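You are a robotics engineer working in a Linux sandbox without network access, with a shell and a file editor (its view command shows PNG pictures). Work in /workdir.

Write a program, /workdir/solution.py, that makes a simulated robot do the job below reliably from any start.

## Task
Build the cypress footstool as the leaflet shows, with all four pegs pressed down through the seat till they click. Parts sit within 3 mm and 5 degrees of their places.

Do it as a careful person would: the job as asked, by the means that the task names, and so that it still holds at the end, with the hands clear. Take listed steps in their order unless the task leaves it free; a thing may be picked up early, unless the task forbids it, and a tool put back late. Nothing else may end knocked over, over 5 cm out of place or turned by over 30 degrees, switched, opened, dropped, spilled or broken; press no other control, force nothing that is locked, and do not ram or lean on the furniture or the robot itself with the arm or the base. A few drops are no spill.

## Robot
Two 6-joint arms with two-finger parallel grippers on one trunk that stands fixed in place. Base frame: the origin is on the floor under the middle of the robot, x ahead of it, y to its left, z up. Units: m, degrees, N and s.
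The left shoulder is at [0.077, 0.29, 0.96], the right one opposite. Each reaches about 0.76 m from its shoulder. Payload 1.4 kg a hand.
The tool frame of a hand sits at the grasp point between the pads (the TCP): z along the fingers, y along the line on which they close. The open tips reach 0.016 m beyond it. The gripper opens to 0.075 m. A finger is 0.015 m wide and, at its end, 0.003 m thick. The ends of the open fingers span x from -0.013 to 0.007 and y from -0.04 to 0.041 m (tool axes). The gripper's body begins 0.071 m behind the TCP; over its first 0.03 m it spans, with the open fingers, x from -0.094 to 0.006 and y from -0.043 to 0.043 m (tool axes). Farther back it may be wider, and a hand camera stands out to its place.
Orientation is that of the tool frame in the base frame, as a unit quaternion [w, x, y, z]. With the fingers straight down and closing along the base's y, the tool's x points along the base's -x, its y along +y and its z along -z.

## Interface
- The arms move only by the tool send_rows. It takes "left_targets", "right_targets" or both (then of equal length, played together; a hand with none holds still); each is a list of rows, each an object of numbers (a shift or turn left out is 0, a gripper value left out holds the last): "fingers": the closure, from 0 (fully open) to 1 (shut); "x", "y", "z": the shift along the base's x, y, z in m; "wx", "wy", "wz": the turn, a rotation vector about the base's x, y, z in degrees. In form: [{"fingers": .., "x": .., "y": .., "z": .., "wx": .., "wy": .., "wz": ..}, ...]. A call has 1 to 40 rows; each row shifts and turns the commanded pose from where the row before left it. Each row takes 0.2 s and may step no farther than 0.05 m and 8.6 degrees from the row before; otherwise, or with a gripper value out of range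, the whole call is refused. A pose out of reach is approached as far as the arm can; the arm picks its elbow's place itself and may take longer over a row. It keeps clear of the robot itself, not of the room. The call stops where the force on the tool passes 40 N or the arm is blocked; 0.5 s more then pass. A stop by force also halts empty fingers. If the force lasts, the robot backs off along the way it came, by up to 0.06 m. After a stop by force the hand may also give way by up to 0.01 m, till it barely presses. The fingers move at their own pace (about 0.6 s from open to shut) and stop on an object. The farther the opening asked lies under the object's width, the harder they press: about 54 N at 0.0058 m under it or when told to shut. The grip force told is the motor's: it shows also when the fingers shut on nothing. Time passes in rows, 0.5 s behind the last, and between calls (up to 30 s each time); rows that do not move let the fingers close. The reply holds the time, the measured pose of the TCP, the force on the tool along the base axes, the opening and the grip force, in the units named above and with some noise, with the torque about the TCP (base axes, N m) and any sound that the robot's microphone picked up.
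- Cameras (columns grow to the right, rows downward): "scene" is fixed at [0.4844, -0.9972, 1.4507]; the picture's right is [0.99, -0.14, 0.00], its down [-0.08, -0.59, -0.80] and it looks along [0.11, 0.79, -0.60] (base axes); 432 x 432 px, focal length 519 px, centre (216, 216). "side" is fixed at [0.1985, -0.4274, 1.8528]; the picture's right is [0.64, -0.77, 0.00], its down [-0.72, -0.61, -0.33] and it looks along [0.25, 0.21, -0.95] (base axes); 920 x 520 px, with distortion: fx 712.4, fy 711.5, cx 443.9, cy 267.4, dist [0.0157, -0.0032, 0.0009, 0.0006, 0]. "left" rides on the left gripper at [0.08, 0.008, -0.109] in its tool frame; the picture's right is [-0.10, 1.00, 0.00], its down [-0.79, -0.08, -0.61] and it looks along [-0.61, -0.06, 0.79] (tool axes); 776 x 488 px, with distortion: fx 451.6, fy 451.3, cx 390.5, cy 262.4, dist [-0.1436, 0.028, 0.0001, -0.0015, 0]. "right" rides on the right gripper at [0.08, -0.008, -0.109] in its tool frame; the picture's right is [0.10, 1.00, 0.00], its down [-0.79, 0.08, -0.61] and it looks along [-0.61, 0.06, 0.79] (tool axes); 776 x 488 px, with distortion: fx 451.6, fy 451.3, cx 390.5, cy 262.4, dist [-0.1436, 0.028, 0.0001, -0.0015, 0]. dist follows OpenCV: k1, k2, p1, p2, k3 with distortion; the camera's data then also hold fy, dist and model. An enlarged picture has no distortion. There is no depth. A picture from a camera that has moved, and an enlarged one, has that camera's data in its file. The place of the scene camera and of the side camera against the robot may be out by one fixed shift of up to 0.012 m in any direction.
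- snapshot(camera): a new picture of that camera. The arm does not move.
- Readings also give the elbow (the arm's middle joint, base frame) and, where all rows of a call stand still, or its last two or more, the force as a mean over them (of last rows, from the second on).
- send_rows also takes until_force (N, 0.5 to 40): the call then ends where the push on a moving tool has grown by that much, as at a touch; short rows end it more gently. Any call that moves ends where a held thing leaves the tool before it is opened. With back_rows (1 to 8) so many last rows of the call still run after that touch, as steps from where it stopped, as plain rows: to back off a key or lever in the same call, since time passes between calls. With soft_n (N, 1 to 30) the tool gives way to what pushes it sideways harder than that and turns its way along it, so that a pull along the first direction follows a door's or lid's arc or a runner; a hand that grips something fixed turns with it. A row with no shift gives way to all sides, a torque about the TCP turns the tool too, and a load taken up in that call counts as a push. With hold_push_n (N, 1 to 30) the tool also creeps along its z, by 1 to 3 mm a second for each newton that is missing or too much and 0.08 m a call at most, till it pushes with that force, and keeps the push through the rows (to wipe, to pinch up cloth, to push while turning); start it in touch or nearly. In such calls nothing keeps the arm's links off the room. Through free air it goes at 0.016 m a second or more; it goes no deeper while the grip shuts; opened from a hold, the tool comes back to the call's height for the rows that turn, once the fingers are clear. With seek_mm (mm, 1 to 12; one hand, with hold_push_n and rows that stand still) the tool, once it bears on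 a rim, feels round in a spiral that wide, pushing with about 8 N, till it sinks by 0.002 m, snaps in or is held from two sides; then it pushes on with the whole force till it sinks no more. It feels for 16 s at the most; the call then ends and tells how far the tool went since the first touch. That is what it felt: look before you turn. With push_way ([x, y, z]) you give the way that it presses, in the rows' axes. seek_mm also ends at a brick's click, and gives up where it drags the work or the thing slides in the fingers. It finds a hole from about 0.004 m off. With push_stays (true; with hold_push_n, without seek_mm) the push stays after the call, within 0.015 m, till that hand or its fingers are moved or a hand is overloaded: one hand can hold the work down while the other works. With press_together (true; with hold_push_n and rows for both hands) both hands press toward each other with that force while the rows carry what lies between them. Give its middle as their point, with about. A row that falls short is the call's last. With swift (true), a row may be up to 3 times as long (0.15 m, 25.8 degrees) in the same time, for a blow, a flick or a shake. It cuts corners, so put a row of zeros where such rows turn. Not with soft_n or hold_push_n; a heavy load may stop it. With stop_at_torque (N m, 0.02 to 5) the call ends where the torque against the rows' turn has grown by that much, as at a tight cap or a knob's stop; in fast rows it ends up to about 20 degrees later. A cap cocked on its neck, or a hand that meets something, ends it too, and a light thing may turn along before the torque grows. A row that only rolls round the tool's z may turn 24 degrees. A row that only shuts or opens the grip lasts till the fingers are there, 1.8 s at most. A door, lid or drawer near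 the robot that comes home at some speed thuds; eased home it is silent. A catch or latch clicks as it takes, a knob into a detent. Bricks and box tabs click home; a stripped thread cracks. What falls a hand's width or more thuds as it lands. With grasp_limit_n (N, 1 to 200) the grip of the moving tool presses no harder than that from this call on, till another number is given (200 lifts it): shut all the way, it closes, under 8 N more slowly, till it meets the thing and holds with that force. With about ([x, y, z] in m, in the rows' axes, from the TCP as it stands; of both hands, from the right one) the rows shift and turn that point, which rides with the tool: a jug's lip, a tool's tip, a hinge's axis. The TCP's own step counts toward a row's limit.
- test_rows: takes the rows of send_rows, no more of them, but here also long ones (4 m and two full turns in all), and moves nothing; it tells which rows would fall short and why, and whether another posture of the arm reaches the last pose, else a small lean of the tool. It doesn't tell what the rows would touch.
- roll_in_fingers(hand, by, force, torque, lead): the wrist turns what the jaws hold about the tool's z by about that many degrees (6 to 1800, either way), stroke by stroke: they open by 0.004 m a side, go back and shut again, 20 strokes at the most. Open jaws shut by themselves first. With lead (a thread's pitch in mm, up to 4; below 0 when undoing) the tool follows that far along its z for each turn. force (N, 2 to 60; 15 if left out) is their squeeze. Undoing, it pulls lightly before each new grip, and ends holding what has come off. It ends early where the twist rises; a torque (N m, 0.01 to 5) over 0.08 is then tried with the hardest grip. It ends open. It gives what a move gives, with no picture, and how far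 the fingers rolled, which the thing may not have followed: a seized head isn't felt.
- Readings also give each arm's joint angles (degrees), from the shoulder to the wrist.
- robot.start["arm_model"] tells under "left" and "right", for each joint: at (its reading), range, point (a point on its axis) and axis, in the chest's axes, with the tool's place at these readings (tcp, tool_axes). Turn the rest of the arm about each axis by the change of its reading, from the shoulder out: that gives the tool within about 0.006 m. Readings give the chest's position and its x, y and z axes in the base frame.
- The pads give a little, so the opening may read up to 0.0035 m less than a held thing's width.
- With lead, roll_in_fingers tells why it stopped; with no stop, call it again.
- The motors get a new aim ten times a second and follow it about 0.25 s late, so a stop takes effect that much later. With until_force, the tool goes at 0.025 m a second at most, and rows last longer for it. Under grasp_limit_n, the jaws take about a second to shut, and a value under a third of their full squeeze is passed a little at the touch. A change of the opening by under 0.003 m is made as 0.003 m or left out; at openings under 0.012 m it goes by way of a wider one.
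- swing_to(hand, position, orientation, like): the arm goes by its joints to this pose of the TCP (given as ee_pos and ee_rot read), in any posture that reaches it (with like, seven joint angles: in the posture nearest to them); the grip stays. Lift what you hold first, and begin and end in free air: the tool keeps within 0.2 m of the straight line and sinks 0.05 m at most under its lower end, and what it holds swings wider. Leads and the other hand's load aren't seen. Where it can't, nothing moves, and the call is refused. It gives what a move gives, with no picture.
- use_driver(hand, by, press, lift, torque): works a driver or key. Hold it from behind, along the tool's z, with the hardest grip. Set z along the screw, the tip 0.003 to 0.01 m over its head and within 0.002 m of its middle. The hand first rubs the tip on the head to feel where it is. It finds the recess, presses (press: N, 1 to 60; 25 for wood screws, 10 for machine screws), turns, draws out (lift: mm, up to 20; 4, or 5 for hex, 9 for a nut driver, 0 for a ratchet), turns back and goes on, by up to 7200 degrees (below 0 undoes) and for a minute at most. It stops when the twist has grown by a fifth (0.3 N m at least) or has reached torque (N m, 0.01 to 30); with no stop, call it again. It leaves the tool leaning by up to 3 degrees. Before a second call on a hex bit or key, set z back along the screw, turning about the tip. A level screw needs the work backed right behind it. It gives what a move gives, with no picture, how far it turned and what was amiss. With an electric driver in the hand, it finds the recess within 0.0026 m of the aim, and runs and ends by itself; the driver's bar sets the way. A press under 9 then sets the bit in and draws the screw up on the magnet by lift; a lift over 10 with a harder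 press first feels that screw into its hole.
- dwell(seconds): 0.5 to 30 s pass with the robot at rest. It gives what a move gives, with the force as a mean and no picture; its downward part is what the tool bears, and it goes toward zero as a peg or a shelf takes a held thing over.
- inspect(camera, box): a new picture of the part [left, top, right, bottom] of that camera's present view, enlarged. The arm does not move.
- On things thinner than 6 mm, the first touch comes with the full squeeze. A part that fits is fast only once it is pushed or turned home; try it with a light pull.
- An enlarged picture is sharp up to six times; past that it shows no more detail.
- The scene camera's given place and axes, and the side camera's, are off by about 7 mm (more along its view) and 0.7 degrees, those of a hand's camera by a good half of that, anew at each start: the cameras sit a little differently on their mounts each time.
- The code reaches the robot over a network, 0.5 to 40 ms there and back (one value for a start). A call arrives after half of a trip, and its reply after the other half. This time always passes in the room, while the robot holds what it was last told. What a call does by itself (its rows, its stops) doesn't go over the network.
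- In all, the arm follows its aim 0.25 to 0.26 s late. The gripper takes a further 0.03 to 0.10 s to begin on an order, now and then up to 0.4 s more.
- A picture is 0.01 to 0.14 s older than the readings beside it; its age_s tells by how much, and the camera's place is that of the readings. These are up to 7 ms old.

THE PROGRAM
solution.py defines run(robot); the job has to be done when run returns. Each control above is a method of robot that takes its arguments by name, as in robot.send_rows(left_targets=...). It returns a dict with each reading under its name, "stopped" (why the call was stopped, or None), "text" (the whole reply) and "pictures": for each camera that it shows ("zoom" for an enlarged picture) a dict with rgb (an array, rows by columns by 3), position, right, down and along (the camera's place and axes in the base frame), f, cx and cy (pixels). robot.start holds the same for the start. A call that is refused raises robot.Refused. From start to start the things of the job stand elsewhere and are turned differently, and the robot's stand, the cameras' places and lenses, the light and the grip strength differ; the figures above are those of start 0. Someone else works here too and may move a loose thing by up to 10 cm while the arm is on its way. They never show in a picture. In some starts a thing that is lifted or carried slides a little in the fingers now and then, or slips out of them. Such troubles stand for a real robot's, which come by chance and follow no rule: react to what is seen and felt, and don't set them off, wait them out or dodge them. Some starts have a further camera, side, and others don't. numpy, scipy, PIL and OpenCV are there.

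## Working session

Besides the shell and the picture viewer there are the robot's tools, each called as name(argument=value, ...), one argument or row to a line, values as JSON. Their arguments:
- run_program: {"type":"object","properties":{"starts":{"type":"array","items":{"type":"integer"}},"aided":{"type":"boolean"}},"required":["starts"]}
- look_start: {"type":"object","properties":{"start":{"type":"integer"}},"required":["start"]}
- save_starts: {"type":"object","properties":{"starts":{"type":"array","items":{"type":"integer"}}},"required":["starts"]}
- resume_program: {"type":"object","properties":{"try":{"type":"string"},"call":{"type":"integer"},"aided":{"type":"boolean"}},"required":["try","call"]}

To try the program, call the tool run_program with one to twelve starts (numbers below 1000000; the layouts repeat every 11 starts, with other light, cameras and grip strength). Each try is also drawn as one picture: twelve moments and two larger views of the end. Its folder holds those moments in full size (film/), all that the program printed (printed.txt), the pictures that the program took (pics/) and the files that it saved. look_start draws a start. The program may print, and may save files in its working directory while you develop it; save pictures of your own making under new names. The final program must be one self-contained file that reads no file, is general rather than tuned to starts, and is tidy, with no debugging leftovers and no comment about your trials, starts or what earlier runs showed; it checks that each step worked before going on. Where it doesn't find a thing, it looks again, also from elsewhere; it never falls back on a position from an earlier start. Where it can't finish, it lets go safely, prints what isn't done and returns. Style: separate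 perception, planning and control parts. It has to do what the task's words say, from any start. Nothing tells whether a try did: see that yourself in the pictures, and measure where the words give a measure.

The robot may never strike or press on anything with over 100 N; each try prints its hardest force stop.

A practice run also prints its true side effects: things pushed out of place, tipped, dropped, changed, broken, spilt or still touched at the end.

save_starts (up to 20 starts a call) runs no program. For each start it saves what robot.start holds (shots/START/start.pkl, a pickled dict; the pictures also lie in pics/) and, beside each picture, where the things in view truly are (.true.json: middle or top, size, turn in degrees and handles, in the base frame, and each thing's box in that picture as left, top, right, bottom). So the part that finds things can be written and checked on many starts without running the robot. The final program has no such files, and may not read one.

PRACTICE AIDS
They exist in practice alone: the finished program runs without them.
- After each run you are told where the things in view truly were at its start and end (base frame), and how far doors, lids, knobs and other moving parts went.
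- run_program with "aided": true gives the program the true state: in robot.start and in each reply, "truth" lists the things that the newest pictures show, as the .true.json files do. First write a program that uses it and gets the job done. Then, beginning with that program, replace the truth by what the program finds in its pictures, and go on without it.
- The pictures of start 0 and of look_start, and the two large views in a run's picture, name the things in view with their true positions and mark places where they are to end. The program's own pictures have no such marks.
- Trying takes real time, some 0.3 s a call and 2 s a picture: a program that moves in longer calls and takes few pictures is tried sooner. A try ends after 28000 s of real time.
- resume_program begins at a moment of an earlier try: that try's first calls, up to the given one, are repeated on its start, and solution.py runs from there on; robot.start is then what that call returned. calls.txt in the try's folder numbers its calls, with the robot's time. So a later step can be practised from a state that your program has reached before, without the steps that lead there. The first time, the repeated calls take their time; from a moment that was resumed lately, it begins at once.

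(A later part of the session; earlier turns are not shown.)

```bash
cd /workdir && ls -la . src dev runs | head -100 && wc -l src/*.py && cat src/a_base.py src/b_parts.py
```

```text
.:
total 120
drwxr-xr-x  9 agent agent  4096 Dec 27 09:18 .
drwxr-xr-x 22 root  root   4096 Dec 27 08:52 ..
drwxr-xr-x  3 agent agent  4096 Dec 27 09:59 dev
drwxr-xr-x  2 agent agent  4096 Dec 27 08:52 pics
drwxr-xr-x 17 agent agent  4096 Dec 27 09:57 runs
drwxr-xr-x 22 agent agent  4096 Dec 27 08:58 shots
-rw-r--r--  1 agent agent 80375 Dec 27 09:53 solution.py
drwxr-xr-x  2 agent agent  4096 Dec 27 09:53 src
drwxr-xr-x  3 agent agent  4096 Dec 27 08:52 start0
drwxr-xr-x  2 agent agent  4096 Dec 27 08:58 view

dev:
total 298872
drwxr-xr-x 3 agent agent      4096 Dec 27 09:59 .
drwxr-xr-x 9 agent agent      4096 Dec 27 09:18 ..
drwxr-xr-x 2 agent agent      4096 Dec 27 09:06 __pycache__
-rw-r--r-- 1 agent agent       384 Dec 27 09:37 build.py
-rw-r--r-- 1 agent agent      2222 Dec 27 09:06 ctl0.py
-rw-r--r-- 1 agent agent      1936 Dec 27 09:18 det1.py
-rw-r--r-- 1 agent agent      2873 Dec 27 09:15 fing.py
-rw-r--r-- 1 agent agent      2723 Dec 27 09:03 kin.py
-rw-r--r-- 1 agent agent      1109 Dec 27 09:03 kin0.py
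-rw-r--r-- 1 agent agent      1052 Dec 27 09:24 layouts.py
-rw-r--r-- 1 agent agent      1097 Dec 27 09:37 lib.py
-rw-r--r-- 1 agent agent 152957728 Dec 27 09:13 meas.pkl
-rw-r--r-- 1 agent agent      2131 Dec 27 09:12 meas.py
-rw-r--r-- 1 agent agent 153010808 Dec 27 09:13 meas2.pkl
-rw-r--r-- 1 agent agent      2484 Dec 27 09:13 meas2.py
-rw-r--r-- 1 agent agent       527 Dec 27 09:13 meas3.py
-rw-r--r-- 1 agent agent       591 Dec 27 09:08 mosaic.py
-rw-r--r-- 1 agent agent      2536 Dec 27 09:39 plan1.py
-rw-r--r-- 1 agent agent      2271 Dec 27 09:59 surv1.py

runs:
total 68
drwxr-xr-x 17 agent agent 4096 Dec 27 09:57 .
drwxr-xr-x  9 agent agent 4096 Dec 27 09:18 ..
drwxr-xr-x  4 agent agent 4096 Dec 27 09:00 002_start0
drwxr-xr-x  4 agent agent 4096 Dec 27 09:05 003_start0
drwxr-xr-x  4 agent agent 4096 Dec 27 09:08 004_start0
drwxr-xr-x  4 agent agent 4096 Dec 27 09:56 005_start0
drwxr-xr-x  4 agent agent 4096 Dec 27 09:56 005_start1
drwxr-xr-x  4 agent agent 4096 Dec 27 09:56 005_start10
drwxr-xr-x  4 agent agent 4096 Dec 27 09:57 005_start16
drwxr-xr-x  4 agent agent 4096 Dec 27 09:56 005_start2
drwxr-xr-x  4 agent agent 4096 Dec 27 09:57 005_start3
drwxr-xr-x  4 agent agent 4096 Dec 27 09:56 005_start4
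drwxr-xr-x  4 agent agent 4096 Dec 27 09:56 005_start5
drwxr-xr-x  4 agent agent 4096 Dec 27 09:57 005_start6
drwxr-xr-x  4 agent agent 4096 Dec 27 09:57 005_start7
drwxr-xr-x  4 agent agent 4096 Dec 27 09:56 005_start8
drwxr-xr-x  4 agent agent 4096 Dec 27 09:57 005_start9

src:
total 112
drwxr-xr-x 2 agent agent  4096 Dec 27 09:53 .
drwxr-xr-x 9 agent agent  4096 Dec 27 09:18 ..
-rw-r--r-- 1 agent agent  2988 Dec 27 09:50 a_base.py
-rw-r--r-- 1 agent agent  9305 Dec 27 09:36 b_parts.py
-rw-r--r-- 1 agent agent 10196 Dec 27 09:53 c_arm.py
-rw-r--r-- 1 agent agent 19906 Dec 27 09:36 d_fit.py
-rw-r--r-- 1 agent agent  7077 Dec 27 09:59 e_find.py
-rw-r--r-- 1 agent agent 10930 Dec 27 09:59 f_world.py
-rw-r--r-- 1 agent agent  9800 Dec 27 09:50 g1_space.py
-rw-r--r-- 1 agent agent 19283 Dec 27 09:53 g2_moves.py
-rw-r--r-- 1 agent agent  3704 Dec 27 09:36 h_control.py
  115 src/a_base.py
  193 src/b_parts.py
  216 src/c_arm.py
  403 src/d_fit.py
  127 src/e_find.py
  204 src/f_world.py
  188 src/g1_space.py
  363 src/g2_moves.py
   78 src/h_control.py
 1887 total
"""Builds the cypress footstool: two legs, the rail, the seat and four pegs."""

import itertools
import math
from dataclasses import dataclass
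from functools import cache, cached_property

import cv2
import numpy as np
from scipy import fft
from scipy.spatial.transform import Rotation

# ======================================================================================
# Geometry. Poses are 4 x 4 matrices in the base frame; lengths in m, angles in degrees.
# ======================================================================================

X, Y, Z = np.eye(3)


def turn(axis, degrees):
    """The rotation matrix about a unit axis."""
    return cv2.Rodrigues(np.asarray(axis, float) * math.radians(degrees))[0]


def pose(rotation=None, position=(0, 0, 0)):
    result = np.eye(4)
    if rotation is not None:
        result[:3, :3] = rotation
    result[:3, 3] = position
    return result


def shift(x=0.0, y=0.0, z=0.0):
    return pose(None, (x, y, z))


def upright(x, y, z, yaw):
    return pose(turn(Z, yaw), (x, y, z))


def inverse(frame):
    return pose(frame[:3, :3].T, -frame[:3, :3].T @ frame[:3, 3])


def carry(frame, points):
    """Takes points from a frame into its parent."""
    return np.asarray(points, float) @ frame[:3, :3].T + frame[:3, 3]


def spread_over(frames, points):
    """The same points carried by each of several poses."""
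    return points @ np.swapaxes(frames[..., :3, :3], -1, -2) + frames[..., None, :3, 3]


def rotation_vector(rotation):
    """Axis times angle, in radians."""
    return Rotation.from_matrix(rotation[:3, :3]).as_rotvec()


def difference(start, end):
    """The shift (m) and turn (degrees) from one pose to another, along the base axes."""
    return end[:3, 3] - start[:3, 3], np.degrees(rotation_vector(end[:3, :3] @ start[:3, :3].T))


def distance(start, end):
    step, spin = difference(start, end)
    return norm(step), norm(spin)


def between(start, end, share):
    step, spin = difference(start, end)
    return pose(turn(spin, share) @ start[:3, :3], start[:3, 3] + share * step)


def norm(vector):
    return float(np.linalg.norm(vector))


def unit(vectors):
    vectors = np.asarray(vectors, float)
    return vectors / np.maximum(np.linalg.norm(vectors, axis=-1, keepdims=True), 1e-12)


def heading(vector):
    return math.degrees(math.atan2(vector[1], vector[0]))


def yaw_of(frame):
    return heading(frame[:3, 0])


def wrap(degrees, period=360.0):
    return (degrees + period / 2) % period - period / 2


def angle_between(first, second):
    return math.degrees(math.acos(np.clip(unit(first) @ unit(second), -1, 1)))


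def aligning(first, second):
    """The smallest rotation that takes one direction to another."""
    return turn(unit(np.cross(first, second)), angle_between(first, second))


def skew(vector):
    return np.cross(np.eye(3), vector)


class Frame:
    """Something whose pose a fit may change."""

    def __init__(self, where):
        self.pose = where


# ======================================================================================
# The kit. A part's origin is the middle of its underside (a peg's: its middle), z is up,
# and x runs along the finished stool.
# ======================================================================================

TABLE = 0.74

LEG_THICK, LEG_WIDE, LEG_HIGH = 0.022, 0.135, 0.132
LEG_NOTCH, LEG_NOTCH_DEEP, LEG_BEVEL = 0.0192, 0.0295, 0.002
ARCH_WIDE, ARCH_HIGH = 0.068, 0.026
RAIL_LONG, RAIL_THICK, RAIL_HIGH = 0.228, 0.018, 0.0445
RAIL_NOTCH, RAIL_NOTCH_DEEP, RAIL_BEVEL, RAIL_CLIP = 0.0235, 0.0205, 0.002, (0.008, 0.012)
SEAT_LONG, SEAT_WIDE, SEAT_THICK, SEAT_BEVEL = 0.25, 0.15, 0.022, 0.004
GROOVE_WIDE, GROOVE_DEEP, GROOVE_BEVEL = 0.0235, 0.004, 0.0025
SLOT_LONG, SLOT_INNER, SLOT_OUTER = 0.084, 0.018, 0.044
LEG_SPAN, HOLE_SPAN, LEG_HOLE, SEAT_HOLE = 0.17, 0.092, 0.013, 0.0135
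BLOCK_LONG, BLOCK_WIDE, BLOCK_HIGH, BLOCK_PITCH, BLOCK_HOLE = 0.175, 0.036, 0.02, 0.045, 0.0134
PEG_LONG, PEG_THICK, PEG_BEVEL = 0.04, 0.012, (0.0022, 0.003)

SAMPLE_STEP = 0.004
NO_SLIVER = 0.05
CONTACT_SHADE = 0.0007  # a standing part's lower edge shows this much above its underside


class Shape:
    """Boxes for the bulk of a thing."""

    channel = "grey"
    fidelity = 0.0003  # how closely its outline in a picture follows the model

    def __init__(self, boxes):
        self.boxes = np.array(boxes, float)
        self.low, self.high = self.boxes[:, 0].min(0), self.boxes[:, 1].max(0)
        self.middle = (self.low + self.high) / 2
        self.radius = norm(self.high - self.low) / 2
        self.corners = np.array(list(itertools.product(*zip(self.low, self.high))))


class Board(Shape):
    """A wooden part: points along its sharp edges, with the two faces that meet there."""

    def __init__(self, boxes, edges):
        super().__init__(boxes)
        self.points, self.tangents, self.normals, self.across = (np.concatenate(column) for column in zip(*edges))
        self.points[:, 2] = np.maximum(self.points[:, 2], CONTACT_SHADE)


class Peg(Shape):
    """A bevelled cylinder along z, told from its surroundings by its red."""

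    channel = "red"
    fidelity = 0.0005

    def __init__(self):
        radius, end = PEG_THICK / 2, PEG_LONG / 2
        super().__init__([[(-radius, -radius, -end), (radius, radius, end)]])
        rings = [(radius - PEG_BEVEL[0], end), (radius, end - PEG_BEVEL[1])]
        angles = np.arange(32) * np.pi / 16
        self.rims = np.array([(r * math.cos(a), r * math.sin(a), side * z) for r, z in rings for side in (-1, 1) for a in angles])

    def outline(self, eye):
        """Points of the outline as seen from the eye, its direction there and the way to its redder side."""
        ahead = unit(-eye)
        first = unit(np.cross(ahead, X if abs(ahead[0]) < 0.7 else Y))
        rays = self.rims - eye
        flat = np.c_[rays @ first, rays @ np.cross(ahead, first)] / (rays @ ahead)[:, None]
        order = cv2.convexHull((flat * 1e3).astype(np.float32), returnPoints=False).ravel()
        order = np.r_[order, order[0]]
        walked = np.r_[0, np.cumsum(np.linalg.norm(np.diff(flat[order], axis=0), axis=1))]
        stops = (np.arange(40) + 0.5) / 40 * walked[-1]
        here, beyond = (np.stack([np.interp(s, walked, c) for c in self.rims[order].T], 1) for s in (stops, stops + 1e-5))
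        return here, unit(beyond - here), -here


def straight_edge(start, end, normals, across):
    """Samples of one edge; across holds, for each face, the way over it to its far side."""
    start, end = np.array(start, float), np.array(end, float)
    margin = 0.001 * unit(end - start)
    count = max(1, round(norm(end - start) / SAMPLE_STEP))
    shares = ((np.arange(count) + 0.5) / count)[:, None]
    points = start + margin + shares * (end - start - 2 * margin)
    return points, np.tile(unit(end - start), (count, 1)), np.tile(normals, (count, 1, 1)), np.tile(across, (count, 1, 1))


def prism_edges(half_outline, sideways, depth):
    """The edges of a board whose outline (sideways, z) is mirrored from its right half, listed upward."""
    outline = list(half_outline) + [(-u, z) for u, z in reversed(half_outline) if u > 0]
    corners = [u * sideways + z * Z for u, z in outline]
    front = np.cross(sideways, Z)
    edges = []
    for before, corner, after in zip(corners[-1:] + corners, corners, corners[1:] + corners[:1]):
        out, out_before = unit(np.cross(after - corner, front)), unit(np.cross(corner - before, front))
        if norm(after - corner) > 0.005:
            for side in (front, -front):
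                offset = side * depth / 2
                edges.append(straight_edge(corner + offset, after + offset, [out, side], [-side * depth, -out * 0.02]))
        if np.cross(out_before, out) @ front > 0.5:
            offset = front * depth / 2
            edges.append(straight_edge(corner - offset, corner + offset, [out_before, out], [before - corner, after - corner]))
    return edges


def hole_edge(x, y, z, width, count=14):
    angles = np.arange(count) * 2 * np.pi / count
    out = np.stack([np.cos(angles), np.sin(angles), np.zeros(count)], 1)
    up = np.tile(Z, (count, 1))
    return [x, y, z] + out * width / 2, np.cross(up, out), np.stack([up, -out], 1), np.stack([out, -up], 1) * NO_SLIVER


def make_leg():
    side, notch, floor, arch = LEG_WIDE / 2, LEG_NOTCH / 2, LEG_HIGH - LEG_NOTCH_DEEP, ARCH_WIDE / 2
    outline = [(arch * math.sin(a), ARCH_HIGH * math.cos(a)) for a in np.linspace(0, np.pi / 2, 6)]
    outline += [(side, 0), (side, LEG_HIGH), (notch + LEG_BEVEL, LEG_HIGH), (notch, LEG_HIGH - LEG_BEVEL), (notch, floor)]
    edges = prism_edges(outline, Y, LEG_THICK) + [hole_edge(0, s * HOLE_SPAN / 2, LEG_HIGH, LEG_HOLE) for s in (-1, 1)]
    x = LEG_THICK / 2
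    boxes = [[(-x, -side, 0), (x, -notch, LEG_HIGH)], [(-x, notch, 0), (x, side, LEG_HIGH)], [(-x, -side, 0), (x, side, floor)]]
    return Board(boxes, edges)


def make_rail():
    end, inner, outer = RAIL_LONG / 2, (LEG_SPAN - RAIL_NOTCH) / 2, (LEG_SPAN + RAIL_NOTCH) / 2
    outline = [(inner - RAIL_BEVEL, 0), (inner, RAIL_BEVEL), (inner, RAIL_NOTCH_DEEP), (outer, RAIL_NOTCH_DEEP),
               (outer, RAIL_BEVEL), (outer + RAIL_BEVEL, 0), (end - RAIL_CLIP[0], 0), (end, RAIL_CLIP[1]), (end, RAIL_HIGH)]
    y = RAIL_THICK / 2
    spans = [(-end, end, RAIL_NOTCH_DEEP), (-inner, inner, 0), (-end, -outer, 0), (outer, end, 0)]
    return Board([[(a, -y, z), (b, y, RAIL_HIGH)] for a, b, z in spans], prism_edges(outline, X, RAIL_THICK))


def seat_holes():
    return [np.array([a * LEG_SPAN / 2, b * HOLE_SPAN / 2, SEAT_THICK]) for a in (-1, 1) for b in (-1, 1)]


def make_seat():
    end, inner, outer = SEAT_LONG / 2, (LEG_SPAN - GROOVE_WIDE) / 2, (LEG_SPAN + GROOVE_WIDE) / 2
    outline = [(inner - GROOVE_BEVEL, 0), (inner, GROOVE_BEVEL), (inner, GROOVE_DEEP), (outer, GROOVE_DEEP),
               (outer, GROOVE_BEVEL), (outer + GROOVE_BEVEL, 0), (end, 0), (end, SEAT_THICK - SEAT_BEVEL),
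               (end - SEAT_BEVEL, SEAT_THICK)]
    edges = prism_edges(outline, X, SEAT_WIDE) + [hole_edge(*hole, SEAT_HOLE) for hole in seat_holes()]
    for side in (-1, 1):
        near, far = sorted((side * SLOT_INNER, side * SLOT_OUTER))
        x = SLOT_LONG / 2
        corners = np.array([(-x, near, SEAT_THICK), (x, near, SEAT_THICK), (x, far, SEAT_THICK), (-x, far, SEAT_THICK)])
        for corner, after in zip(corners, np.roll(corners, -1, 0)):
            out = unit(np.cross(after - corner, Z))
            edges.append(straight_edge(corner, after, [Z, -out], [out * NO_SLIVER, -Z * NO_SLIVER]))
    x, y = SLOT_LONG / 2, SEAT_WIDE / 2
    spans = [(-end, -y, -x, y), (x, -y, end, y), (-end, -y, end, -SLOT_OUTER), (-end, SLOT_OUTER, end, y),
             (-end, -SLOT_INNER, end, SLOT_INNER)]
    return Board([[(a, b, 0), (c, d, SEAT_THICK)] for a, b, c, d in spans], edges)


def make_block():
    x, y = BLOCK_LONG / 2, BLOCK_WIDE / 2
    edges = prism_edges([(x, 0), (x, BLOCK_HIGH)], X, BLOCK_WIDE)
    edges += [hole_edge((k - 1.5) * BLOCK_PITCH, 0, BLOCK_HIGH, BLOCK_HOLE) for k in range(4)]
    return Board([[(-x, -y, 0), (x, y, BLOCK_HIGH)]], edges)


LEG, RAIL, SEAT, BLOCK, PEG = make_leg(), make_rail(), make_seat(), make_block(), Peg()
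NAMES = {LEG: "leg", RAIL: "rail", SEAT: "seat", BLOCK: "block", PEG: "peg"}


class Body(Frame):
    """A thing in the room; on_table says that it is known to rest there."""

    def __init__(self, shape, where, on_table=True):
        super().__init__(where)
        self.shape, self.on_table = shape, on_table

    @property
    def middle(self):
        return carry(self.pose, self.shape.middle)

    @property
    def corners(self):
        return carry(self.pose, self.shape.corners)


def levelled(shape, where):
    """The nearest pose in which a shape rests on the table."""
    axes = where[:3, :3].T
    if shape is PEG:
        return lying_peg(where[0, 3], where[1, 3], heading(axes[2]))
    up = axes[np.abs(axes[:, 2]).argmax()]
    rotation = aligning(up * np.sign(up[2]), Z) @ where[:3, :3]
    lowest = (shape.corners @ rotation.T)[:, 2].min()
    return pose(rotation, (where[0, 3], where[1, 3], TABLE - lowest))


def lying_peg(x, y, facing, height=TABLE + PEG_THICK / 2):
    return upright(x, y, height, facing) @ pose(turn(Y, 90))
```

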